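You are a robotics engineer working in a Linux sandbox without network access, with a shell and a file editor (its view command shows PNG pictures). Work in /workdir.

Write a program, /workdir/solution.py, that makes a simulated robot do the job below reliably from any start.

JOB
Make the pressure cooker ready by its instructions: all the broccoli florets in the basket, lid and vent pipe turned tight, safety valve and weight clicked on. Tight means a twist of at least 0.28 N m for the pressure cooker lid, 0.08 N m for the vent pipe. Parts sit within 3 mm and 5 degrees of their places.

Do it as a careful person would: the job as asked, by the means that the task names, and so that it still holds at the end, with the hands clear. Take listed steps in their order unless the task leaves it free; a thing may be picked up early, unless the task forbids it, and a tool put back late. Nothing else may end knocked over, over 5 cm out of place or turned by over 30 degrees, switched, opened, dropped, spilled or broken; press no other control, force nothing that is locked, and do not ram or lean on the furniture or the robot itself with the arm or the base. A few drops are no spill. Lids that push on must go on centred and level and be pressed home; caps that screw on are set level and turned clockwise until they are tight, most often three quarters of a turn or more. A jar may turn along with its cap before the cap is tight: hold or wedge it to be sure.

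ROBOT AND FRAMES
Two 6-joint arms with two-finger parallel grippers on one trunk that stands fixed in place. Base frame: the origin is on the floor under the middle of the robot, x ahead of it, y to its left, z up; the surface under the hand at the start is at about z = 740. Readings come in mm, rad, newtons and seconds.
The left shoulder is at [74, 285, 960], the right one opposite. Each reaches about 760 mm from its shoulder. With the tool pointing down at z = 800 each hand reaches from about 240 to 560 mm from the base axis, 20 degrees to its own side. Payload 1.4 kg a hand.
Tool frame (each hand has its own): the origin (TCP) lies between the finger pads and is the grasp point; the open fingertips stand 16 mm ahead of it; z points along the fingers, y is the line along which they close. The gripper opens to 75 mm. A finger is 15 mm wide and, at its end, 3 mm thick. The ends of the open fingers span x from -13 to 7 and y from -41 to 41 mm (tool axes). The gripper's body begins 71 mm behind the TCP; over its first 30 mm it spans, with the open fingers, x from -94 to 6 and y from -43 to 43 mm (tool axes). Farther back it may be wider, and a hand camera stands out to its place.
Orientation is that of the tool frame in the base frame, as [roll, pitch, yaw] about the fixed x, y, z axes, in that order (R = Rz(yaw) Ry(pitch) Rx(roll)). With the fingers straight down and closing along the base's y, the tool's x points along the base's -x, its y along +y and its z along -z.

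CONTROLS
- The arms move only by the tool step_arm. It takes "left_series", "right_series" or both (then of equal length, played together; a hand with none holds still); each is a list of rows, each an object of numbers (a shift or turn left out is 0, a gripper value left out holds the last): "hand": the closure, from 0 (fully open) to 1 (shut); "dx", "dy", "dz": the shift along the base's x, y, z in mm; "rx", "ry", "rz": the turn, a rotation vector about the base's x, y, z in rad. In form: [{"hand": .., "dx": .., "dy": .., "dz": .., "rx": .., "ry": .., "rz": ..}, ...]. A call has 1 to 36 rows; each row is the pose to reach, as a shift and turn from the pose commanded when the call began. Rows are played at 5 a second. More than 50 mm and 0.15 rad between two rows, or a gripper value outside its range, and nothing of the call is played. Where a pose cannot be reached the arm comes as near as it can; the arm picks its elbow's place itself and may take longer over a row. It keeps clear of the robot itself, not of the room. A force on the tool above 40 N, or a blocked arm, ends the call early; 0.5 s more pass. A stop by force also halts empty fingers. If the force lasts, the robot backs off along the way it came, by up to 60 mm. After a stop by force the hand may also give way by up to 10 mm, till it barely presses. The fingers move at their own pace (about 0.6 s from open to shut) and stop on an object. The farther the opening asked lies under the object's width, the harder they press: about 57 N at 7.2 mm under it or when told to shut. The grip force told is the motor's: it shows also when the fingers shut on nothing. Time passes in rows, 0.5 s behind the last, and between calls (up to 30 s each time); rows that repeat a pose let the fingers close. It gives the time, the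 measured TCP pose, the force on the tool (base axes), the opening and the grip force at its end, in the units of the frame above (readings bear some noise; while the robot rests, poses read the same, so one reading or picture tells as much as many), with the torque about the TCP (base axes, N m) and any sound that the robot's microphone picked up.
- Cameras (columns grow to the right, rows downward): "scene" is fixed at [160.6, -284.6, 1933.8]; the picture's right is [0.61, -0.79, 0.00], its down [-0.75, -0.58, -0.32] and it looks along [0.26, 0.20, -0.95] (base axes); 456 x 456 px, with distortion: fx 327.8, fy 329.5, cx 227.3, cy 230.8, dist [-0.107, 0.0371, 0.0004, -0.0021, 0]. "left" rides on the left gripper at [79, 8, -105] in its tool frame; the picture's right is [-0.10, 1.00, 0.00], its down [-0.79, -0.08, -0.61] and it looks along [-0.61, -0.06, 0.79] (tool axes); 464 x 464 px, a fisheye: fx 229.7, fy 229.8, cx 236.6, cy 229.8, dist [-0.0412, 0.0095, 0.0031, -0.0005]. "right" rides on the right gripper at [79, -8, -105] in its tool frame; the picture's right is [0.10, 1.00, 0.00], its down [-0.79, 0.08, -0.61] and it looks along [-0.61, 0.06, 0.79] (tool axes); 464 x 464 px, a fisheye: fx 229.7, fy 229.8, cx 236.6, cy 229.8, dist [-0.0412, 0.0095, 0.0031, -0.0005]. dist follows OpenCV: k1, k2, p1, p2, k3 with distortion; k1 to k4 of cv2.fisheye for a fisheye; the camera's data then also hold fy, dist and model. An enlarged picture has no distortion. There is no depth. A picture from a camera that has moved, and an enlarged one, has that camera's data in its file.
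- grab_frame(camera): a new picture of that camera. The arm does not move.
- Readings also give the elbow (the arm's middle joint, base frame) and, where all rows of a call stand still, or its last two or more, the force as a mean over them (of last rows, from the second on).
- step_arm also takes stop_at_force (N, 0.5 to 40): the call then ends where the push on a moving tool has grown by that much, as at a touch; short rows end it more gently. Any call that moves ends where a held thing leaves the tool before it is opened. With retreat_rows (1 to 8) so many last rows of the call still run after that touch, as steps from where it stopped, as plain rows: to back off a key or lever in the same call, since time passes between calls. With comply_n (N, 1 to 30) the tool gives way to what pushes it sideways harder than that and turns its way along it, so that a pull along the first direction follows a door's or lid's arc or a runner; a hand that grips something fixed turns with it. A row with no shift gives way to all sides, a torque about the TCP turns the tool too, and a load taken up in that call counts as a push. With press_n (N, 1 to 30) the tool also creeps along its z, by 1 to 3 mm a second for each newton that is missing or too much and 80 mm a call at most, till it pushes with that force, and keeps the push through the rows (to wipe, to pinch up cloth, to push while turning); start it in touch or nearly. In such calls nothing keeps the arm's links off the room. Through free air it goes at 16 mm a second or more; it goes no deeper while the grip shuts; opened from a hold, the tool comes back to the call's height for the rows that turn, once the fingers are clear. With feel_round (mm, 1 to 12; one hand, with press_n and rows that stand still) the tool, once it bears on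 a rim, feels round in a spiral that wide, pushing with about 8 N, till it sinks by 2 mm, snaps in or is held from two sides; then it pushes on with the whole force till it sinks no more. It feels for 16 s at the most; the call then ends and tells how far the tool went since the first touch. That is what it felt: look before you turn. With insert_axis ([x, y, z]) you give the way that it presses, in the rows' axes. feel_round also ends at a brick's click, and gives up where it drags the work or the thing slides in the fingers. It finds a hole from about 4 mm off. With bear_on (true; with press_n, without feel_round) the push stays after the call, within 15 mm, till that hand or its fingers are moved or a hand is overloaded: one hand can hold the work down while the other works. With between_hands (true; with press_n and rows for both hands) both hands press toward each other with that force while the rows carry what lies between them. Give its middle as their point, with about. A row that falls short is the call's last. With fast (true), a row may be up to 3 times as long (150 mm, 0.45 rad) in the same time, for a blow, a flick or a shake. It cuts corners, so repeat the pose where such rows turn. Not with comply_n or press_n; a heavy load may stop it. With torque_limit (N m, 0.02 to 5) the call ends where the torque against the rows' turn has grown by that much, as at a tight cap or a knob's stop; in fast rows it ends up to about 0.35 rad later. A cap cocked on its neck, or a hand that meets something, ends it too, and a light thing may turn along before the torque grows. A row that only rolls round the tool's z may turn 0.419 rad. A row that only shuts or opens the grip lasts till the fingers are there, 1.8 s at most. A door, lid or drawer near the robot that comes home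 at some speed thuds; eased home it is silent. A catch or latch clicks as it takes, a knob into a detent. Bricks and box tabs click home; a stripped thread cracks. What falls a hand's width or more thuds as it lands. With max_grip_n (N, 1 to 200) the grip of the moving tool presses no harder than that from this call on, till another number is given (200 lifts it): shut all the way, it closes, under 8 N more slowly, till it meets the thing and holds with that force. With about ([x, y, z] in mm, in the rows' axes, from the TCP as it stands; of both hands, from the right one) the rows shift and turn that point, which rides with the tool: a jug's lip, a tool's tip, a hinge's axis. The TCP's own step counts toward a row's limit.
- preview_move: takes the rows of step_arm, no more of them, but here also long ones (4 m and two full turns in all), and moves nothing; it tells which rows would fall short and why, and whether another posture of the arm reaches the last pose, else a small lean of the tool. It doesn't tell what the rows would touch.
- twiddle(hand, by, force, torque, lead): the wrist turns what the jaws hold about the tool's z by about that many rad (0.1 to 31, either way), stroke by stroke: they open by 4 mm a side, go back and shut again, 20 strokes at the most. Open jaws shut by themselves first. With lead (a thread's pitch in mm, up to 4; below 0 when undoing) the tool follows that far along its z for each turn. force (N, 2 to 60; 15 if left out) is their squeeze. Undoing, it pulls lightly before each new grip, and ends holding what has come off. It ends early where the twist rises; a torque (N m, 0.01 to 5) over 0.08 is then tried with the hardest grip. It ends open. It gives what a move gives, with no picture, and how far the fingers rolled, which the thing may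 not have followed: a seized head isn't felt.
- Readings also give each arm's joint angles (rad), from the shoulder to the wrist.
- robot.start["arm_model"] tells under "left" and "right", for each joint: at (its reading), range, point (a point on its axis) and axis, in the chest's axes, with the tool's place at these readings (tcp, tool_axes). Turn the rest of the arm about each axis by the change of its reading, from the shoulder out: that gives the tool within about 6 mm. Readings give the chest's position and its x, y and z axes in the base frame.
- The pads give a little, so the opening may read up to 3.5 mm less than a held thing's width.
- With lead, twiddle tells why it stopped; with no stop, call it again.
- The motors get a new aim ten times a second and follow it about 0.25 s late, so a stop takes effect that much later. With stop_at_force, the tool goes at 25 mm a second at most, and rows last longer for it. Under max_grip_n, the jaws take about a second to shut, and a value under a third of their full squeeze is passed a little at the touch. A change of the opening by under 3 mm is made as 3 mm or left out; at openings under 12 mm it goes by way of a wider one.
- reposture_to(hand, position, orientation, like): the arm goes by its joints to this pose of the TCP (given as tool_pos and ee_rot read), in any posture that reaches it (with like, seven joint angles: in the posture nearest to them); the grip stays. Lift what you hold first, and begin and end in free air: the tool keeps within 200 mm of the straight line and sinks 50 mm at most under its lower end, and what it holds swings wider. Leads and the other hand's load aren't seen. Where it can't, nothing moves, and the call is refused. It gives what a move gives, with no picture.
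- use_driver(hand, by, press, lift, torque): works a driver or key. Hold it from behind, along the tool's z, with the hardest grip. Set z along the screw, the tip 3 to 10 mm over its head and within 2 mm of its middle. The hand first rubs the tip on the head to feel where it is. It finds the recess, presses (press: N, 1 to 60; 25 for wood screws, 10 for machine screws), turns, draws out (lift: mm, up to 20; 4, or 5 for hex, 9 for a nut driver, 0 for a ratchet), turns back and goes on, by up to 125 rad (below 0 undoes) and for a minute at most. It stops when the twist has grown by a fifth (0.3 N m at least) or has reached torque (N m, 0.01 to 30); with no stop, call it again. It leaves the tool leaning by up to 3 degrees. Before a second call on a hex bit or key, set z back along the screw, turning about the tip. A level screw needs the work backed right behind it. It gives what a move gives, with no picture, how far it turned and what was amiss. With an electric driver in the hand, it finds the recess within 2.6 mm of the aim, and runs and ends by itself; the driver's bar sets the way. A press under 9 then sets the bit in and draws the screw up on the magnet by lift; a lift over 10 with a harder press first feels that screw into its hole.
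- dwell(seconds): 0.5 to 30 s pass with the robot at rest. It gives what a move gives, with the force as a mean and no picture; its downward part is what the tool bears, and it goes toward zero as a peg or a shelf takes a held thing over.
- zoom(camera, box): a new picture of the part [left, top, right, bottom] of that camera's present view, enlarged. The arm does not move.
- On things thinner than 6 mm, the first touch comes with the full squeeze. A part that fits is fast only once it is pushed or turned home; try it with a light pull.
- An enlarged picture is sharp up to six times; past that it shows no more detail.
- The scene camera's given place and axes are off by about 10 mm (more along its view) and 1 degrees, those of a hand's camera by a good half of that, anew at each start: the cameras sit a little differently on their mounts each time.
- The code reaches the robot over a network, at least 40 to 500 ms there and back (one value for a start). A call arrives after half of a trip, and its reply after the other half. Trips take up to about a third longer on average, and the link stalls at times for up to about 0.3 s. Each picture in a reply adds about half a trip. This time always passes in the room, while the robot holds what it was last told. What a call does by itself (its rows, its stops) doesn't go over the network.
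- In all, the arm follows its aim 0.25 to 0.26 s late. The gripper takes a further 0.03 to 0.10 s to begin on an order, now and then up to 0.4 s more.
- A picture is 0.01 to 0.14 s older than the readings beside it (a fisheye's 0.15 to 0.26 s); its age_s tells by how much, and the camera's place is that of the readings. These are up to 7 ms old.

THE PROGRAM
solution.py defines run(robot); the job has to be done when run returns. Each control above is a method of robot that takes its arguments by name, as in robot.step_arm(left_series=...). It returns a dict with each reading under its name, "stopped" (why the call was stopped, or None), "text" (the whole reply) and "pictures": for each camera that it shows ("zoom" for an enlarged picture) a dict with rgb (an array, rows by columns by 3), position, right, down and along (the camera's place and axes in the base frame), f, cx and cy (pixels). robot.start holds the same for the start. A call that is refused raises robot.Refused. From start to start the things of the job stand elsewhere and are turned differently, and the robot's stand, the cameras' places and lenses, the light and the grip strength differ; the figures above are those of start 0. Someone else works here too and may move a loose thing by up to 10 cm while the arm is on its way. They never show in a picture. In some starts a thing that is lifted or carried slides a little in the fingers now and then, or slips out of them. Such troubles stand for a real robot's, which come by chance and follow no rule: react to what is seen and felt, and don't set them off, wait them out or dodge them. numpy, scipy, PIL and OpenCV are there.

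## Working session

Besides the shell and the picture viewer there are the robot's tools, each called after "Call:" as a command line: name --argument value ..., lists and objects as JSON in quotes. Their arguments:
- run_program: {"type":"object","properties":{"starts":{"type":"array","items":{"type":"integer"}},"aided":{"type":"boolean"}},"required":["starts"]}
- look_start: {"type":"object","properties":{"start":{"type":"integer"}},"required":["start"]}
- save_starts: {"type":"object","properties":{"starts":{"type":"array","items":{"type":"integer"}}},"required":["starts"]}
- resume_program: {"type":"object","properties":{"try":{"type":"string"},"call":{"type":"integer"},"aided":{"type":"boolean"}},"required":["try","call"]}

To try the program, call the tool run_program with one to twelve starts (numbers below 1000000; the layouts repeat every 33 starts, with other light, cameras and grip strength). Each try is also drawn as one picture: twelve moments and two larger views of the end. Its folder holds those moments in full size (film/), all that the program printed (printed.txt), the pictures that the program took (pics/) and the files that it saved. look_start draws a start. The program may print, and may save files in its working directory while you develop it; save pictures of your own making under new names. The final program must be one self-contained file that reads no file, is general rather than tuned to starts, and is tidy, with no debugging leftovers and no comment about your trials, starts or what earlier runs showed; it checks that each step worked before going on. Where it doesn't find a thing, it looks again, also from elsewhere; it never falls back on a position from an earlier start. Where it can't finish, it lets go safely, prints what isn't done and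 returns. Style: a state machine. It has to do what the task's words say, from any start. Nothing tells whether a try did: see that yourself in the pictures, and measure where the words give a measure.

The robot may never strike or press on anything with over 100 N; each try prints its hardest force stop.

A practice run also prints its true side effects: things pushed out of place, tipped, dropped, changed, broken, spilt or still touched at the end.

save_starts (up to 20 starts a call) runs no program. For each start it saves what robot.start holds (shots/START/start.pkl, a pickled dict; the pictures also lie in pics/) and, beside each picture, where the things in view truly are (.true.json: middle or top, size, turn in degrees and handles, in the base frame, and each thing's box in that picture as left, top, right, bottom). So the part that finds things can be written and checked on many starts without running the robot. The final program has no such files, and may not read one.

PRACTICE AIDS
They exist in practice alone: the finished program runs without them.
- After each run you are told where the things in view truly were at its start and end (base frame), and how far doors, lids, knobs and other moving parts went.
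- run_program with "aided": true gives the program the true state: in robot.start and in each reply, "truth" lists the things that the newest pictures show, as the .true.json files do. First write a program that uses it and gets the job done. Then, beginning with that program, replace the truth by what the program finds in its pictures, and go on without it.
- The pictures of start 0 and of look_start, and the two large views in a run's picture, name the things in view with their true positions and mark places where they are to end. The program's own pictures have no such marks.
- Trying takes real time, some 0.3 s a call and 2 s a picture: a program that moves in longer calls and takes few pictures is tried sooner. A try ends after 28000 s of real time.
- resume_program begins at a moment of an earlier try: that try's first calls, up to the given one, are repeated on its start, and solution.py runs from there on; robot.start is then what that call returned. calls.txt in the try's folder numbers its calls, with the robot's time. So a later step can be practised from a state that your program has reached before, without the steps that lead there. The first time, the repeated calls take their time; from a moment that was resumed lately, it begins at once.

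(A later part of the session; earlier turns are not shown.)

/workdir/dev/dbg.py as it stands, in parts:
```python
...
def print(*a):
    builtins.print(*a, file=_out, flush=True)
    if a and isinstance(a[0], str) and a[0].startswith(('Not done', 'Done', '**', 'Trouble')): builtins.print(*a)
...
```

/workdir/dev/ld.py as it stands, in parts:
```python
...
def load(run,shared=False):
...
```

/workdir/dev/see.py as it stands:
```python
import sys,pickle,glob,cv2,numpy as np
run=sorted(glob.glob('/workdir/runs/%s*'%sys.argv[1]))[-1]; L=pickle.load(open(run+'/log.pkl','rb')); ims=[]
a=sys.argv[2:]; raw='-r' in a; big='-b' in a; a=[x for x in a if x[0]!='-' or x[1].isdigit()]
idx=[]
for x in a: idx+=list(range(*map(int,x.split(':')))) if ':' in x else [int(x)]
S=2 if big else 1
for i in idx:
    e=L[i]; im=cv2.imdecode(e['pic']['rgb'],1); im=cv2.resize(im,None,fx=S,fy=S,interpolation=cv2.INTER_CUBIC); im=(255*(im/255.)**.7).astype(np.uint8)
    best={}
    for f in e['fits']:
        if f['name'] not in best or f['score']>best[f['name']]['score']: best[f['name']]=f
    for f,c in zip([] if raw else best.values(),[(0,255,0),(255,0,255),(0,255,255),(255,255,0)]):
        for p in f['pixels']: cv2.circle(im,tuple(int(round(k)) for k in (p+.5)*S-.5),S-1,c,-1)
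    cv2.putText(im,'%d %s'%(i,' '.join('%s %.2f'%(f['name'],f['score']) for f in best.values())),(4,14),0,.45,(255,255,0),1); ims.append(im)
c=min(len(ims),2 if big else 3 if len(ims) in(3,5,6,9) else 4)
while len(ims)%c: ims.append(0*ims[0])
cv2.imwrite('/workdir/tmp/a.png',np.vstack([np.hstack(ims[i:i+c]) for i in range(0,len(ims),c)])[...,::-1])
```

Call:
run_program --starts '[33,2,8,11]' --aided true

```text
start 33: the program ran to its end; ended at 978 s after 542 calls; force stops 0; side effects: none; picture: runs/022_start33/film.png
truly, at the start (base frame, mm): pressure cooker pot middle [632.0, 84.0, 797.0], turned -95.0 degrees; steamer trivet middle [430.0, 215.0, 752.0], turned -81.0 degrees; steamer basket middle [385.0, -190.0, 777.0], turned -90.0 degrees; broccoli floret middle [330.0, 85.0, 768.0], turned -90.0 degrees; broccoli floret middle [265.0, -39.0, 759.0], turned -173.0 degrees; broccoli floret middle [359.0, -73.0, 768.0], turned -64.0 degrees; sealing ring middle [502.0, -374.0, 759.0], turned -96.0 degrees; pressure cooker lid middle [571.0, 404.0, 769.0], turned -68.0 degrees; safety valve middle [292.0, 248.0, 750.0], turned 51.0 degrees; vent pipe middle [304.0, -307.0, 748.0], turned -84.0 degrees; pressure weight middle [401.0, -542.0, 756.0], turned -161.0 degrees; cream prep board middle [335.0, 10.0, 744.0], turned -90.0 degrees; long drying board middle [502.0, -374.0, 747.0], turned -96.0 degrees; valve holder middle [360.0, 360.0, 744.0], turned -90.0 degrees
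truly, at the end (base frame, mm): pressure cooker pot middle [417.0, 235.0, 797.0], turned -13.0 degrees; pressure cooker lid middle [417.0, 235.0, 874.0], turned 178.0 degrees; safety valve middle [469.0, 233.0, 882.0], turned -52.0 degrees; vent pipe middle [366.0, 237.0, 887.0], turned -102.0 degrees; pressure weight middle [366.0, 237.0, 903.0], turned -87.0 degrees; valve holder middle [360.0, 360.0, 744.0], turned -90.0 degrees; long drying board middle [502.0, -374.0, 747.0], turned -96.0 degrees
Trouble: the floret did not get to its seat.
Done.

start 2: the program ran to its end; ended at 1083 s after 635 calls; force stops 0; side effects: none; picture: runs/022_start2/film.png
truly, at the start (base frame, mm): pressure cooker pot middle [629.0, 102.0, 797.0], turned -87.0 degrees; steamer trivet middle [443.0, 353.0, 752.0], turned -79.0 degrees; steamer basket middle [404.0, -78.0, 777.0], turned -93.0 degrees; broccoli floret middle [380.0, 235.0, 768.0], turned -90.0 degrees; broccoli floret middle [380.0, 160.0, 769.0], turned -90.0 degrees; broccoli floret middle [380.0, 85.0, 768.0], turned -90.0 degrees; sealing ring middle [628.0, -197.0, 759.0], turned -92.0 degrees; pressure cooker lid middle [745.0, 379.0, 769.0], turned -98.0 degrees; safety valve middle [362.0, 582.0, 750.0], turned -175.0 degrees; vent pipe middle [361.0, -196.0, 748.0], turned -21.0 degrees; pressure weight middle [448.0, -274.0, 756.0], turned 107.0 degrees; valve holder middle [410.0, 510.0, 744.0], turned -90.0 degrees; cream prep board middle [385.0, 160.0, 744.0], turned -90.0 degrees
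truly, at the end (base frame, mm): pressure cooker pot middle [415.0, 382.0, 797.0], turned -161.0 degrees; pressure cooker lid middle [415.0, 382.0, 874.0], turned 166.0 degrees; safety valve middle [466.0, 370.0, 882.0], turned 63.0 degrees; vent pipe middle [365.0, 395.0, 888.0], turned -60.0 degrees; pressure weight middle [365.0, 395.0, 903.0], turned -142.0 degrees; valve holder middle [410.0, 510.0, 744.0], turned -90.0 degrees; cream prep board middle [385.0, 160.0, 744.0], turned -90.0 degrees
Trouble: the pot is not where it was.
Trouble: the pot is not where it was.
Trouble: the pot is not where it was.
Trouble: the vent pipe is not where it was.
Trouble: the vent pipe is not where it was.
Done.

start 8: the program ran to its end; ended at 471 s after 284 calls; force stops 0; side effects: none; picture: runs/022_start8/film.png
truly, at the start (base frame, mm): pressure cooker pot middle [520.0, 10.0, 797.0], turned -90.0 degrees; steamer trivet middle [389.0, 207.0, 752.0], turned -74.0 degrees; steamer basket middle [431.0, -194.0, 777.0], turned -88.0 degrees; broccoli floret middle [330.0, 85.0, 768.0], turned -90.0 degrees; broccoli floret middle [329.0, 0.0, 769.0], turned 171.0 degrees; broccoli floret middle [330.0, -65.0, 768.0], turned -90.0 degrees; sealing ring middle [537.0, -376.0, 759.0], turned -93.0 degrees; pressure cooker lid middle [646.0, 339.0, 769.0], turned 67.0 degrees; safety valve middle [371.0, 356.0, 751.0], turned -68.0 degrees; vent pipe middle [395.0, -352.0, 748.0], turned -13.0 degrees; pressure weight middle [321.0, -392.0, 756.0], turned -96.0 degrees; cream prep board middle [335.0, 10.0, 744.0], turned -90.0 degrees; valve holder middle [371.0, 356.0, 744.0], turned -68.0 degrees; long drying board middle [537.0,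 -376.0, 747.0], turned -93.0 degrees
truly, at the end (base frame, mm): pressure cooker pot middle [430.0, 204.0, 797.0], turned -30.0 degrees; steamer basket middle [431.0, 203.0, 808.0], turned -55.0 degrees; broccoli floret middle [330.0, 85.0, 768.0], turned -90.0 degrees; broccoli floret middle [442.0, 163.0, 795.0], turned 29.0 degrees; broccoli floret middle [389.0, 207.0, 794.0], turned -88.0 degrees; sealing ring middle [537.0, -376.0, 759.0], turned -93.0 degrees; pressure cooker lid middle [646.0, 339.0, 769.0], turned 67.0 degrees; safety valve middle [371.0, 356.0, 751.0], turned -68.0 degrees; vent pipe middle [395.0, -352.0, 748.0], turned -13.0 degrees; pressure weight middle [321.0, -392.0, 756.0], turned -96.0 degrees; valve holder middle [371.0, 356.0, 744.0], turned -68.0 degrees; long drying board middle [537.0, -376.0, 747.0], turned -93.0 degrees
Trouble: the pot is not where it was.
Trouble: the fingers missed the floret.
Trouble: the fingers missed the floret.
Trouble: the fingers missed the floret.
Trouble: the fingers missed the floret.
Not done: florets in the basket, sealing ring on the pot, lid on the pot, lid turned tight, vent pipe turned tight, safety valve clicked on, weight clicked on

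start 11: the program ran to its end; ended at 1619 s after 847 calls; force stops 0; side effects: none; picture: runs/022_start11/film.png
truly, at the start (base frame, mm): pressure cooker pot middle [620.0, 60.0, 797.0], turned -90.0 degrees; steamer trivet middle [554.0, 275.0, 752.0], turned -93.0 degrees; steamer basket middle [474.0, -146.0, 777.0], turned -90.0 degrees; broccoli floret middle [430.0, 135.0, 768.0], turned -90.0 degrees; broccoli floret middle [430.0, 60.0, 769.0], turned -90.0 degrees; broccoli floret middle [430.0, -15.0, 768.0], turned -90.0 degrees; sealing ring middle [653.0, -333.0, 759.0], turned -84.0 degrees; pressure cooker lid middle [790.0, 476.0, 769.0], turned 52.0 degrees; safety valve middle [513.0, 461.0, 750.0], turned 28.0 degrees; vent pipe middle [445.0, -260.0, 748.0], turned 116.0 degrees; pressure weight middle [456.0, -341.0, 756.0], turned -167.0 degrees; valve holder middle [460.0, 410.0, 744.0], turned -90.0 degrees
truly, at the end (base frame, mm): pressure cooker pot middle [425.0, 299.0, 797.0], turned -4.0 degrees; pressure cooker lid middle [425.0, 299.0, 874.0], turned -59.0 degrees; safety valve middle [398.0, 344.0, 882.0], turned 170.0 degrees; vent pipe middle [452.0, 255.0, 887.0], turned 68.0 degrees; pressure weight middle [452.0, 255.0, 903.0], turned -84.0 degrees
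Trouble: the lid does not come within reach.
Trouble: the lid does not come within reach.
Trouble: the pot is not where it was.
Trouble: the left arm was stopped: stopped in row 9 (left hand): the held thing left the tool; the commanded pose is now the measured one.
Trouble: the right arm was stopped: stopped in row 5 (right hand): the held thing left the tool; the commanded pose is now the measured one.
Trouble: the fingers missed the vent pipe.
Done.
```

View /workdir/runs/022_start33/film.png

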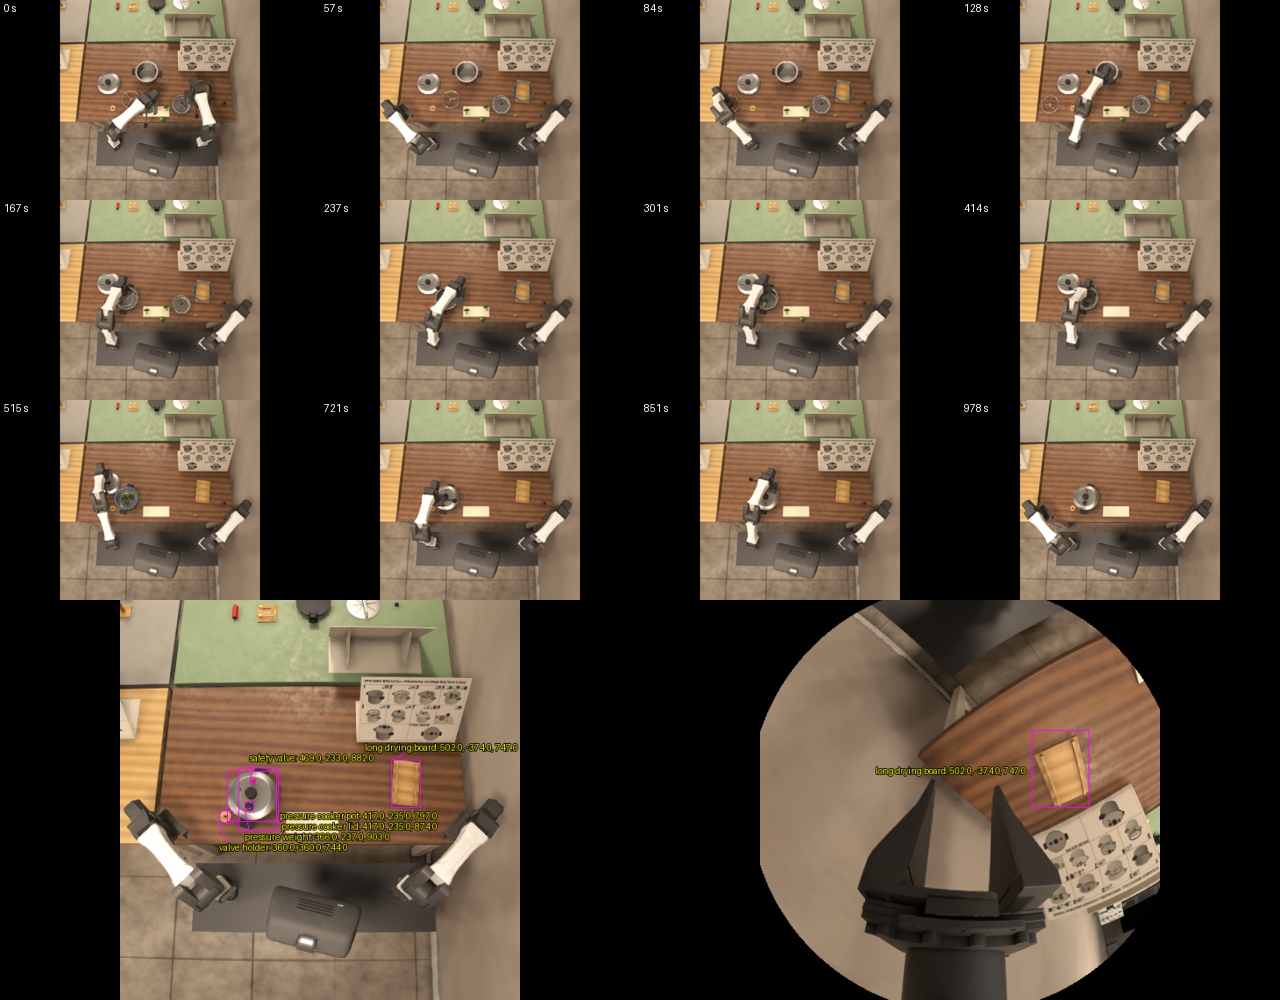

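```bash
cd /workdir; grep -v '^   #' runs/022_start33/debug.txt | grep -v '   shut' | cut -c1-150
```

```text
== look_around call 0 cpu 0
== draw_lid call 32 cpu 9
== clear_way call 32 cpu 9
   way [412. 240.] 357.1420585705358 ['trivet', 'safety valve']
   plan trivet: left cost 8.0 lean 4 roll -9 spot (array([391., 546., 740.]), '')
   plan safety valve: left cost 7.1 lean 0 roll 2 spot (array([391., 429., 740.]), '')
== slide_pot call 70 cpu 12
   lag [-12.7  12.    0. ] [-0.3 -1.1  0. ]
   lag [0.6 1.9 2.1] [ 3.2 -3.  -0.4]
   lag [-0.   4.8  1.8] [-2.2  0.9 -0.2]
== put_trivet call 87 cpu 13
   plan trivet: left cost 1.8 lean 4 roll 3 spot None
   seated trivet [-0.2  0.4  8.7] 0.5109681321501267
== put_basket call 111 cpu 14
   plan basket: left cost 5.2 lean 30 roll -3 spot None
   seated basket [ 0.9  1.4 29.2] 0.6852350533203323
   seated basket [ 0.2  1.2 29.4] 0.7507552961656974
== put_florets call 153 cpu 15
   plan floret: left cost 0.7 lean 0 roll 61 spot None
   greens 1040
== put_florets call 184 cpu 15
   plan floret: left cost 9.1 lean 0 roll 11 spot None
   !! stopped left stopped in row 5 (left hand): the held thing left the tool; the commanded pose is now the measured one
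Trouble: the floret did not get to its seat.
== recover call 207 cpu 16
== put_florets call 212 cpu 16
   greens 2224
== put_florets call 214 cpu 16
   plan floret: left cost 10.4 lean 0 roll -34 spot None
   greens 3408
== put_florets call 240 cpu 16
== put_ring call 240 cpu 16
   plan ring: right cost 19.0 lean 0 roll -1 spot (array([508., -48., 740.]), '')
   plan ring: left cost 7.1 lean 0 roll 71 spot None
   seated ring [ -0.2  -1.2 110.6] 0.500002044159913
== put_lid call 287 cpu 18
   plan lid: left cost 2.8 lean 20 roll 0 spot None
   pot past lid [ 2.9 -1.4  0.6]
   lid down at 108.78803695183842 [ 0.6 -5.2  6.4] None
   lid [  0.   0. 106.] 0.8306294073743962 -92.77133828121136
== tighten_lid call 309 cpu 19
   !! stopped left stopped in row 27 (left hand): the torque grew by the amount asked; the commanded pose is now the measured one
   twisted 89.97591636834687 230.0 89.97591636834687
   !! stopped left stopped in row 6 (left hand): the torque grew by the amount asked; the commanded pose is now the measured one
   again 90.20616985495909
   lid [  0.    0.  104.6] 0.3120357307090336 177.0225750202697
== put_pipe call 325 cpu 19
   plan vent pipe: right cost 16.1 lean 40 roll -44 spot (array([337.,  69., 748.]), '')
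   plan vent pipe: left cost 0.0 lean 0 roll -0 spot None
   miss [ 2.4 -0.2 21.4] [-0.3  1.1] 0.43
   miss [ 0.6 -0.4 15.3] [0.  0.1] 0.45
   miss [-0.5 -0.1 15.3] [0.5 0.4] 0.42
   on lid [ 1.4  1.7 -3.1] z 907.0 [369.5 239.1] F [0.7 0.4 4. ] T [-30. -50. -40.] roll -3 open 7.7
   sits vent pipe [0.5 0.5 3.7] 1.0029640433900044 0.55
   twisted 215.77978269899867 230.0 215.77978269899867
   twisted 215.1935865287402 230.0 430.9733692277389
   twisted 215.65990998192993 230.0 646.6332792096689
   twisted 215.69724895869732 235.0 862.3305281683663
   twisted 215.1002071644566 230.0 1077.4307353328227
   !! stopped left stopped in row 5 (left hand): the torque grew by the amount asked; the commanded pose is now the measured one
   twisted 16.33513025657889 235.0 1093.7658655894018
   !! stopped left stopped in row 5 (left hand): the torque grew by the amount asked; the commanded pose is now the measured one
   again 17.370416718260497
   lid [  0.    0.  104.2] 0.5691752949933715 176.73138081189154
   sits vent pipe [1.4 0.9 0.5] 0.7386428098182666 0.57
== put_valve call 449 cpu 27
   plan safety valve: left cost 1.6 lean 0 roll -1 spot None
   miss [ 2.2  4.6 19.1] [-0.4  0.1] 0.66
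   miss [-1.9 -0.4 15. ] [1.1 0.3] 0.62
   miss [-0.2  0.3 15.9] [ 0.3 -0.2] 0.62
   on lid [-0.4  1.8 -3.3] z 901.3 [473.1 233.6] F [ 1.2 -0.7  1.4] T [10. 20. 20.] roll -88 open 16.9
   sits safety valve [-0.9 -1.2  0.8] 0.22605314274392588 0.8
   ~~ ['heard: snap']
   pressed z 908.1 [471.  234.2] F [-0.8 -3.2 20. ] T [-150.   40.  -20.] roll -90 open 0.0
   sits safety valve [-1.  -1.  -0.6] 0.32172298262362126 0.78
== put_weight call 484 cpu 28
   plan weight: right cost 11.8 lean 1 roll 23 spot (array([337., -48., 748.]), '')
   plan weight: left cost 1.6 lean 0 roll 1 spot None
   miss [ 0.7  2.4 19.3] [-0.4  0.3] 0.43
   miss [ 0.6 -0.1 15.2] [-0.2  0.1] 0.43
   on lid [  1.    0.8 -13.5] z 911.2 [366.6 239.6] F [ 0.7  0.3 -0.8] T [30. 20. 10.] roll -10 open 28.6
   sits weight [ 0.5 -0.3  0.8] 0.9094705874703197 0.58
   ~~ ['heard: snap']
   pressed z 937.5 [367.5 237.8] F [ 2.5 -0.2 20.1] T [-60. -90.  30.] roll -9 open 0.0
   sits weight [ 0.7 -0.5 -0.4] 0.8681387890104451 0.56
== finish call 539 cpu 35
Done.
```

```bash
cd /workdir && grep -B4 'pot is not where' runs/022_start{2,8,11}/debug.txt | cut -c10-220; echo; grep -B7 -m2 'missed the floret' runs/022_start8/debug.txt | cut -c1-220
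```

```text
start2/debug.txt-   #40 basket s0.52 v0.85 at [416.9 383.4 863.3] tilt [-0.1 -0.2] d [-4.6 -0.9 -0.2] true [415.0, 381.0, 901.0] y-143 t1 err [ 1.8  2.3 -0.7]
start2/debug.txt-   #40 basket s0.52 v0.85 at [416.5 383.4 863.5] tilt [ 0.4 -0.2] d [ 4.5  0.8 -0. ] true [415.0, 381.0, 901.0] y-143 t1 err [ 1.8  2.3 -0.5]
start2/debug.txt-   #40 basket s0.48 v0.85 at [414.9 381.9 866. ] tilt [2.1 0.6] d [9.9 0.6 1.4] true [415.0, 381.0, 901.0] y-143 t1 err [1.2 1.3 1.9]
start2/debug.txt-   #40 pot s0.64 v0.30 at [415.6 384.6 740.8] tilt [ 0.3 -0.3] d [-0.1  0.8 -0. ] true [416.0, 382.0, 797.0] y-161 t0 err [-0.1  2.2  0.8]
start2/debug.txt:Trouble: the pot is not where it was.

start2/debug.txt-   #47 basket s0.53 v0.85 at [415.8 383.8 862.9] tilt [0.1 0. ] d [-4.6 -0.8 -0.4] true [414.0, 383.0, 900.0] y-142 t0 err [ 1.9  0.8 -0.1]
start2/debug.txt-   #47 basket s0.53 v0.85 at [415.4 383.7 863.1] tilt [0.7 0.1] d [ 4.7  0.9 -0.2] true [414.0, 383.0, 900.0] y-142 t0 err [1.8 0.8 0.1]
start2/debug.txt-   #47 basket s0.49 v0.85 at [413.6 382.2 865.7] tilt [2.6 0.8] d [10.2  0.7  1.4] true [414.0, 383.0, 900.0] y-142 t0 err [ 1.2 -0.3  2.7]
start2/debug.txt-   #47 pot s0.62 v0.29 at [416.2 384.1 741.3] tilt [ 0.2 -0.4] d [ 0.4 -0.6  0.1] true [416.0, 382.0, 797.0] y-161 t0 err [0.4 1.7 1.3]
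start2/debug.txt:Trouble: the pot is not where it was.

start2/debug.txt-   #88 lid s0.46 v1.00 at [720.4 387.2 743.3] tilt [-0.9 -0.5] d [-0.   3.2  1.7] true [714.0, 377.0, 769.0] y-98 t0 err [ 5.9 10.   3.3]
start2/debug.txt-   shut 42.9 force 56.8 moved [-0.5 -0.  -0.7] F [-1.4 -0.1 -0.6]
start2/debug.txt-   #89 lid s0.40 v0.92 at [706.9 385.5 756. ] tilt [ 1.  -0.3] d [ 0.6 -0.4  0.9] true [701.0, 375.0, 780.0] y-98 t2 err [ 6.4 10.3  5. ]
start2/debug.txt-   #90 lid s0.26 v0.90 at [439.9 267.9 886.6] tilt [-3.7  0.6] d [0.7 0.  1.3] true [430.0, 265.0, 910.0] y-104 t1 err [8.  3.2 5.5]
start2/debug.txt:Trouble: the pot is not where it was.

start8/debug.txt-   #30 trivet s0.61 v0.64 at [420.  215.3 870.7] tilt [-1.5  0.6] d [-0.6  0.1 -0. ] true [418.0, 216.0, 883.0] y-71 t1 err [ 1.7 -0.6  0.2]
start8/debug.txt-   #30 trivet s0.61 v0.64 at [420.2 215.3 870.7] tilt [-1.7  0.6] d [-1.9  0.3 -2.3] true [418.0, 216.0, 883.0] y-71 t1 err [ 1.8 -0.6  0.2]
start8/debug.txt-   #30 trivet s0.59 v0.64 at [419.8 215.5 870.9] tilt [-0.2  0.7] d [0.8 0.1 2.3] true [418.0, 216.0, 883.0] y-71 t1 err [ 1.7 -0.3  0.4]
start8/debug.txt-   #30 trivet s0.46 v0.66 at [416.4 216.8 866.7] tilt [ 5.6 -0.9] d [0.1 0.8 1. ] true [418.0, 216.0, 883.0] y-71 t1 err [-0.4  0.6 -3.9]
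start8/debug.txt:Trouble: the pot is not where it was.

start11/debug.txt-   #118 lid s0.46 v0.90 at [695.4 439.4 755.5] tilt [-1.1  0.5] d [0.2 0.  2.4] true [679.0, 445.0, 782.0] y52 t2 err [15.8 -5.3  2.5]
start11/debug.txt-   #118 lid s0.46 v0.89 at [696.9 440.1 755.1] tilt [-1.6  0.3] d [-3.5 -0.6  1.9] true [679.0, 445.0, 782.0] y52 t2 err [17.1 -4.8  2.1]
start11/debug.txt-   #119 lid s0.33 v0.90 at [422.  176.9 880.1] tilt [ 1.1 -1.2] d [-3.3 -0.2  0.3] true [412.0, 181.0, 903.0] y35 t3 err [10.6 -4.7  6.1]
start11/debug.txt-   #119 pot s0.49 v0.24 at [433.7 298.6 738.4] tilt [-0.2 -0.7] d [2.9 1.2 1.2] true [426.0, 299.0, 797.0] y-4 t0 err [ 7.4 -1.1 -1.6]
start11/debug.txt:Trouble: the pot is not where it was.

   ~~ ["left hand out of reach, approached as far as the arm can: row 1 (row 1: the arm would meet the robot's body; short by 5.0 mm and 0.017 rad)"]
   ~~ ["left hand out of reach, approached as far as the arm can: row 1 (row 1: the arm would meet the robot's body; short by 5.0 mm and 0.017 rad)"]
   #65 floret (array([341.9,  84.4, 748. ]), -15) ([330.0, 85.0, 768.0], 0.0, 0, array([-11.6,  -2.5,  20. ]))
   ~~ ["left hand out of reach, approached as far as the arm can: row 1 (row 1: the arm would meet the robot's body; short by 4.0 mm and 0.017 rad)"]
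   ~~ ["left hand out of reach, approached as far as the arm can: row 1 (row 1: the arm would meet the robot's body; short by 4.0 mm and 0.017 rad)"]
   ~~ ["left hand out of reach, approached as far as the arm can: row 1 (row 1: the arm would meet the robot's body; short by 4.0 mm and 0.017 rad)"]
   shut 0.0 force 31.5 moved [ 0.1 -0.3  0.5] F [ 0.9 -0.9  0.3]
Trouble: the fingers missed the floret.
--
   ~~ ["left hand out of reach, approached as far as the arm can: row 1 (row 1: the arm would meet the robot's body; short by 4.0 mm and 0.017 rad)"]
   ~~ ["left hand out of reach, approached as far as the arm can: row 1 (row 1: the arm would meet the robot's body; short by 4.0 mm and 0.017 rad)"]
   #68 floret (array([344.3,  84.7, 748. ]), -6) ([330.0, 85.0, 768.0], 0.0, 0, array([-14.3,  -1.1,  20. ]))
   ~~ ["left hand out of reach, approached as far as the arm can: row 1 (row 1: the arm would meet the robot's body; short by 5.0 mm and 0.017 rad)"]
   ~~ ["left hand out of reach, approached as far as the arm can: row 1 (row 1: the arm would meet the robot's body; short by 4.0 mm and 0.017 rad)"]
   ~~ ["left hand out of reach, approached as far as the arm can: row 1 (row 1: the arm would meet the robot's body; short by 5.0 mm and 0.017 rad)"]
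   shut 0.0 force 32.9 moved [ 0.5  1.  -1. ] F [ 0.8  0.5 -0.3]
Trouble: the fingers missed the floret.
```

```bash
cd /workdir && grep -n -m1 -B22 -A6 "meet the robot" runs/022_start8/debug.txt | cut -c1-220; grep -c "meet the robot" runs/0*/debug.txt | grep -v ':0'; python3 - <<'E'
import pickle,numpy as np
np.set_printoptions(precision=2,suppress=True)
L=pickle.load(open('/workdir/runs/022_start8/log.pkl','rb'))
for i in range(58,67): print(i,L[i]['call'],L[i]['tool'][:3,3],np.array(L[i]['q']))
E
cat runs/022_start8/calls.txt | sed -n 205,222p | cut -c1-200
```

```text
95-   plan floret: left cost 2.1 lean 0 roll 23 spot None
96-   #52 floret (array([336.7, -63.4, 748. ]), -10) ([330.0, -65.0, 768.0], 0.0, 0, array([-6.4, -2.7, 20. ]))
97-   plan floret: left cost 6.3 lean 0 roll 39 spot None
98-   #53 floret (array([335.8, -63.9, 748. ]), -24) ([330.0, -65.0, 768.0], 0.0, 0, array([-4.8, -3.4, 20. ]))
99-   #54 floret (array([337.4, -63.8, 748. ]), -10) ([330.0, -65.0, 768.0], 0.0, 0, array([-7.1, -2.4, 20. ]))
100-   shut 44.2 force 7.4 moved [-0.1 -0.8  0.8] F [-1.   0.8  0.8]
101-   #55 pot s0.60 v0.69 at [430.8 204.7 740.6] tilt [-0.8 -0.2] d [-1.  -1.5 -0.5] true [430.0, 204.0, 797.0] y-30 t0 err [-0.   0.5  0.6]
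102-   #56 pot s0.60 v0.93 at [431.6 205.3 741.4] tilt [-0.7 -0.3] d [0.8 0.5 0.7] true [430.0, 204.0, 797.0] y-30 t0 err [0.9 0.9 1.4]
103-   greens 1004
104-== put_florets call 193 cpu 15
105-   #57 floret (array([327.4,  -7.4, 748. ]), -106) ([329.0, 0.0, 769.0], 261.0, 0, array([-7.5, -0.6, 21. ]))
106-   plan floret: left cost 10.9 lean 0 roll -71 spot None
107-   #58 floret (array([327.9,  -7.3, 748. ]), -106) ([329.0, 0.0, 769.0], 261.0, 0, array([-7.3, -1. , 21. ]))
108-   #59 floret (array([326.9,  -8.5, 748. ]), -107) ([329.0, 0.0, 769.0], 261.0, 0, array([-8.8, -0.5, 21. ]))
109-   shut 41.2 force 6.6 moved [ 0.5 -0.4 -0.1] F [ 1.4 -1.2  0.4]
110-   #60 pot s0.54 v0.71 at [432.2 204.2 740.9] tilt [-0.8 -0. ] d [ 0.6 -1.1 -0.5] true [430.0, 204.0, 797.0] y-30 t0 err [1.3 0.1 0.9]
111-   #61 pot s0.53 v0.76 at [432.8 204.  741.4] tilt [-1.  0.] d [ 0.6 -0.2  0.5] true [430.0, 204.0, 797.0] y-30 t0 err [1.8 0.  1.4]
112-   #62 pot s0.59 v0.93 at [431.6 203.8 741.8] tilt [-1. -0.] d [-1.2 -0.2  0.4] true [430.0, 204.0, 797.0] y-30 t0 err [ 0.7 -0.2  1.8]
113-   greens 2032
114-== put_florets call 218 cpu 16
115-   #63 floret (array([339.4,  87. , 748. ]), -4) ([330.0, 85.0, 768.0], 0.0, 0, array([-9.2, -2.8, 20. ]))
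116-   plan floret: left cost 20.9 lean 40 roll 58 spot (array([436., 411., 740.]), '')
117:   ~~ ["left hand out of reach, approached as far as the arm can: row 13 (row 13: the arm would meet the robot's body; short by 3.0 mm and 0.122 rad)"]
118-   #64 floret (array([340.7,  84.4, 748. ]), -14) ([330.0, 85.0, 768.0], 0.0, 0, array([-10.5,  -2.1,  20. ]))
119-   ~~ ["left hand out of reach, approached as far as the arm can: row 1 (row 1: the arm would meet the robot's body; short by 5.0 mm and 0.017 rad)"]
120-   ~~ ["left hand out of reach, approached as far as the arm can: row 1 (row 1: the arm would meet the robot's body; short by 5.0 mm and 0.017 rad)"]
121-   ~~ ["left hand out of reach, approached as far as the arm can: row 1 (row 1: the arm would meet the robot's body; short by 5.0 mm and 0.017 rad)"]
122-   #65 floret (array([341.9,  84.4, 748. ]), -15) ([330.0, 85.0, 768.0], 0.0, 0, array([-11.6,  -2.5,  20. ]))
123-   ~~ ["left hand out of reach, approached as far as the arm can: row 1 (row 1: the arm would meet the robot's body; short by 4.0 mm and 0.017 rad)"]
runs/022_start8/debug.txt:37
58 199 [327.6  -4.3 835.1] [ 0.95  0.67  0.    1.52  0.95  1.56 -1.18]
59 201 [325.7  -5.1 798.2] [ 0.95  0.72  0.    1.58  0.83  1.56 -1.18]
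60 207 [440.4 175.1 893.5] [0.21 0.47 0.   1.59 1.07 1.58 1.8 ]
61 209 [442.8 174.3 886.3] [0.21 0.49 0.   1.58 1.06 1.58 1.81]
62 218 [432.6 266.3 934. ] [-0.03  0.38  0.    1.55  1.21  1.57  1.63]
63 220 [332.2  84.3 848.3] [0.66 0.55 0.   1.66 0.94 1.56 0.04]
64 222 [300.   74.4 818.9] [0.92 0.29 0.   2.2  0.41 2.12 1.06]
65 226 [300.   74.4 818.9] [0.92 0.29 0.   2.2  0.41 2.12 1.06]
66 234 [431.4 266.2 934.2] [-0.03  0.38  0.    1.55  1.21  1.57  1.61]
205 348.9 s step_arm
206 351.5 s step_arm
207 351.6 s grab_frame
208 352.8 s step_arm
209 352.9 s grab_frame
210 354.1 s step_arm
211 355.2 s step_arm
212 357.6 s step_arm
213 358.8 s step_arm
214 361.2 s step_arm
215 362.6 s step_arm
216 364.9 s step_arm
217 366.7 s step_arm
218 366.8 s grab_frame
219 372.7 s step_arm
220 372.7 s zoom
221 377.1 s step_arm
222 377.2 s zoom
```

```bash
cd /workdir && python3 - <<'E'
import subprocess,cv2,numpy as np
ims=[]
for r,i in (('022_start8',30),('022_start2',40),('022_start2',90),('022_start11',119)):
    subprocess.run(['python3','dev/see.py',r,str(i)]); ims.append(cv2.imread('tmp/a.png'))
cv2.imwrite('tmp/a.png',np.vstack([np.hstack(ims[:2]),np.hstack(ims[2:])]))
E
grep -B7 'vent pipe is not where' runs/022_start2/debug.txt | cut -c1-200; grep -A45 '== draw_lid call 32' runs/022_start11/debug.txt | cut -c1-170
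```

```text
   sits vent pipe [ 0.4 -0.4  3.9] 0.31521056962655 0.49
   #122 pipe s0.51 v1.00 at [365.  401.6 869.4] tilt [-0.1  0.5] d [-2.6  3.3 -7.2] true [365.0, 395.0, 891.0] y-63 t0 err [-0.1  6.8 -5.6]
   #123 pipe s0.43 v1.00 at [366.8 400.8 872.6] tilt [-1.1  0.3] d [ 1.8 -0.8  3.2] true [365.0, 395.0, 891.0] y-63 t0 err [ 1.5  5.9 -2.4]
   shut 15.9 force 57.4 moved [-0.4 -0.3 -0.8] F [ 0.8 -0.4 -0.9]
   twisted 215.85537556912192 230.0 215.85537556912192
   #124 pipe s0.41 v1.00 at [367.5 398.3 874.4] tilt [-1.   0.8] d [ 0.7 -2.5  1.8] true [365.0, 395.0, 890.0] y65 t0 err [2.2 3.5 0.4]
   #125 pipe s0.36 v1.00 at [368.2 397.9 874. ] tilt [-1.2  0.9] d [ 0.7 -0.4 -0.4] true [365.0, 395.0, 890.0] y65 t0 err [2.9 3.2 0. ]
Trouble: the vent pipe is not where it was.
--
   shut 18.1 force 56.6 moved [-0.6 -0.2  0.5] F [-0.4  0.9 -0.6]
   twisted 215.94837416860966 230.0 431.8037497377316
   #132 pipe s0.59 v1.00 at [365.7 400.5 868.5] tilt [-0.1  0.9] d [-1.   0.4 -3.5] true [365.0, 395.0, 890.0] y-153 t0 err [ 0.6  5.7 -5.5]
   #133 pipe s0.44 v1.00 at [365.8 399.9 870.2] tilt [0.4 1.6] d [ 0.1 -0.6  1.8] true [365.0, 395.0, 890.0] y-153 t0 err [ 0.9  5.4 -3.8]
   shut 18.1 force 57.3 moved [0.1 0.2 0.1] F [-0.6  0.2  0.1]
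   twisted 215.96370452222217 230.0 647.7674542599538
   #134 pipe s0.38 v1.00 at [366.6 398.1 871.9] tilt [0.1 2.5] d [ 0.8 -1.8  1.6] true [365.0, 395.0, 889.0] y11 t0 err [ 1.6  3.8 -1.2]
Trouble: the vent pipe is not where it was.
== draw_lid call 32 cpu 9
   #20 far_lid s0.55 v0.86 at [810.1 478.3 740.3] tilt [-0.1 -1. ] d [16.  14.1  0.3] 
   #21 far_lid s0.60 v0.88 at [812.3 474.5 741.5] tilt [-0.5 -0.5] d [ 2.2 -2.8  1.5] 
   #22 far_lid s0.59 v0.83 at [811.  475.7 742.8] tilt [-0.7 -0.3] d [-0.9  1.5  2.2] 
   shut 21.2 force 55.0 moved [-2.2  0.8 -5.7] F [0.9 0.4 5.2]
   !! stopped left stopped in row 5 (left hand): the held thing left the tool; the commanded pose is now the measured one
   #23 far_lid s0.18 v0.82 at [806.5 460.8 724.7] tilt [ 2.2 -1.6] d [ 22.9 -12.3   1.5] 
   #24 far_lid s0.67 v0.84 at [820.4 475.5 738.8] tilt [ 0.3 -0.6] d [ 3.4 -1.5 -1.2] 
   #25 far_lid s0.56 v0.84 at [818.4 478.  738.6] tilt [ 0.1 -0.8] d [-2.   2.4 -0.2] 
   #26 far_lid s0.45 v0.82 at [816.3 477.  744.7] tilt [-0.5 -0.7] d [-2.1 -0.3  5.7] 
   shut 23.6 force 54.6 moved [-0.2 -0.1 -0.6] F [3.6 1.4 0.2]
   !! stopped left stopped in row 6 (left hand): the held thing left the tool; the commanded pose is now the measured one
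   #27 far_lid s0.65 v1.00 at [820.  474.8 739.2] tilt [ 0.2 -0.6] d [33.3  9.4  8.9] 
   #28 far_lid s0.57 v0.84 at [820.5 475.8 738.7] tilt [-0.  -0.6] d [ 0.5  1.4 -0.4] 
   #29 far_lid s0.41 v0.82 at [819.2 473.7 742.9] tilt [-0.6 -0.1] d [-1.2 -1.7  4.1] 
   ~~ ['left hand out of reach, approached as far as the arm can: row 1 (row 1: the arm is stretched; short by 4.0 mm and 0.0 rad)']
   shut 24.0 force 54.6 moved [-0.6 -1.  -2.2] F [-2.8  0.   0.5]
   !! stopped left stopped in row 6 (left hand): the held thing left the tool; the commanded pose is now the measured one
   #30 far_lid s0.65 v1.00 at [819.5 470.7 738.7] tilt [ 0.2 -0.6] d [29.9  9.2  1.4] 
   #31 far_lid s0.55 v0.84 at [820.3 471.1 738.2] tilt [-0.  -0.6] d [ 0.8  0.7 -0.5] 
   #32 far_lid s0.44 v0.82 at [818.6 469.7 743.5] tilt [-0.6 -0.7] d [-1.6 -1.1  5.1] 
   shut 23.2 force 55.1 moved [-0.4  0.2 -1.2] F [-3.5 -1.1  3.1]
   !! stopped left stopped in row 5 (left hand): the held thing left the tool; the commanded pose is now the measured one
   #33 far_lid s0.66 v1.00 at [823.2 469.9 738.5] tilt [ 0.3 -0.5] d [32.3 11.4  8.5] 
   #34 far_lid s0.56 v0.83 at [823.2 470.2 738.2] tilt [ 0.  -0.5] d [-0.   0.5 -0.3] 
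   #35 far_lid s0.44 v0.82 at [820.7 471.  743.9] tilt [-0.7 -0.6] d [-2.4  1.   5.6] 
   ~~ ['left hand out of reach, approached as far as the arm can: row 1 (row 1: the arm is stretched; short by 4.0 mm and 0.0 rad)']
   shut 24.0 force 55.0 moved [-0.1 -0.  -1.7] F [-1.2  0.7  0.7]
   !! stopped left stopped in row 6 (left hand): the held thing left the tool; the commanded pose is now the measured one
   #36 far_lid s0.65 v1.00 at [822.  468.4 738.4] tilt [ 0.1 -0.4] d [29.7  9.8 -1.7] 
Trouble: the lid does not come within reach.
== recover call 111 cpu 12
== draw_lid call 111 cpu 12
   #37 far_lid s0.55 v0.84 at [821.5 469.  738.2] tilt [-0.  -0.5] d [-0.4  0.7 -0.1] 
   #38 far_lid s0.45 v0.82 at [819.8 467.8 743. ] tilt [-0.6 -0.6] d [-1.6 -1.   4.7] 
   ~~ ['left hand out of reach, approached as far as the arm can: row 1 (row 1: the arm is stretched; short by 3.0 mm and 0.017 rad)']
   shut 24.0 force 54.9 moved [-0.6 -1.2 -4.6] F [-0.5 -0.4  1. ]
   !! stopped left stopped in row 6 (left hand): the held thing left the tool; the commanded pose is now the measured one
   #39 far_lid s0.66 v1.00 at [823.8 466.  738.5] tilt [ 0.  -0.4] d [31.3  9.3  2.5] 
   #40 far_lid s0.54 v0.83 at [823.3 467.7 737.9] tilt [-0.1 -0.4] d [-0.5  1.8 -0.6] 
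   #41 far_lid s0.48 v0.80 at [820.  467.4 742.9] tilt [-0.7 -0.5] d [-3.2 -0.1  5. ] 
   shut 23.6 force 55.0 moved [ 0.3 -0.5  3.1] F [-0.9 -0.9  1.2]
   !! stopped left stopped in row 6 (left hand): the held thing left the tool; the commanded pose is now the measured one
   #42 far_lid s0.65 v1.00 at [823.  465.7 737.6] tilt [ 0.2 -0.3] d [36.2  6.6 10.4] 
   #43 far_lid s0.53 v0.84 at [823.  464.6 738.7] tilt [-0.  -0.4] d [ 0.  -0.9  1. ] 
   #44 far_lid s0.44 v0.82 at [820.8 465.7 743.4] tilt [-0.6 -0.6] d [-2.1  1.2  4.7] 
```

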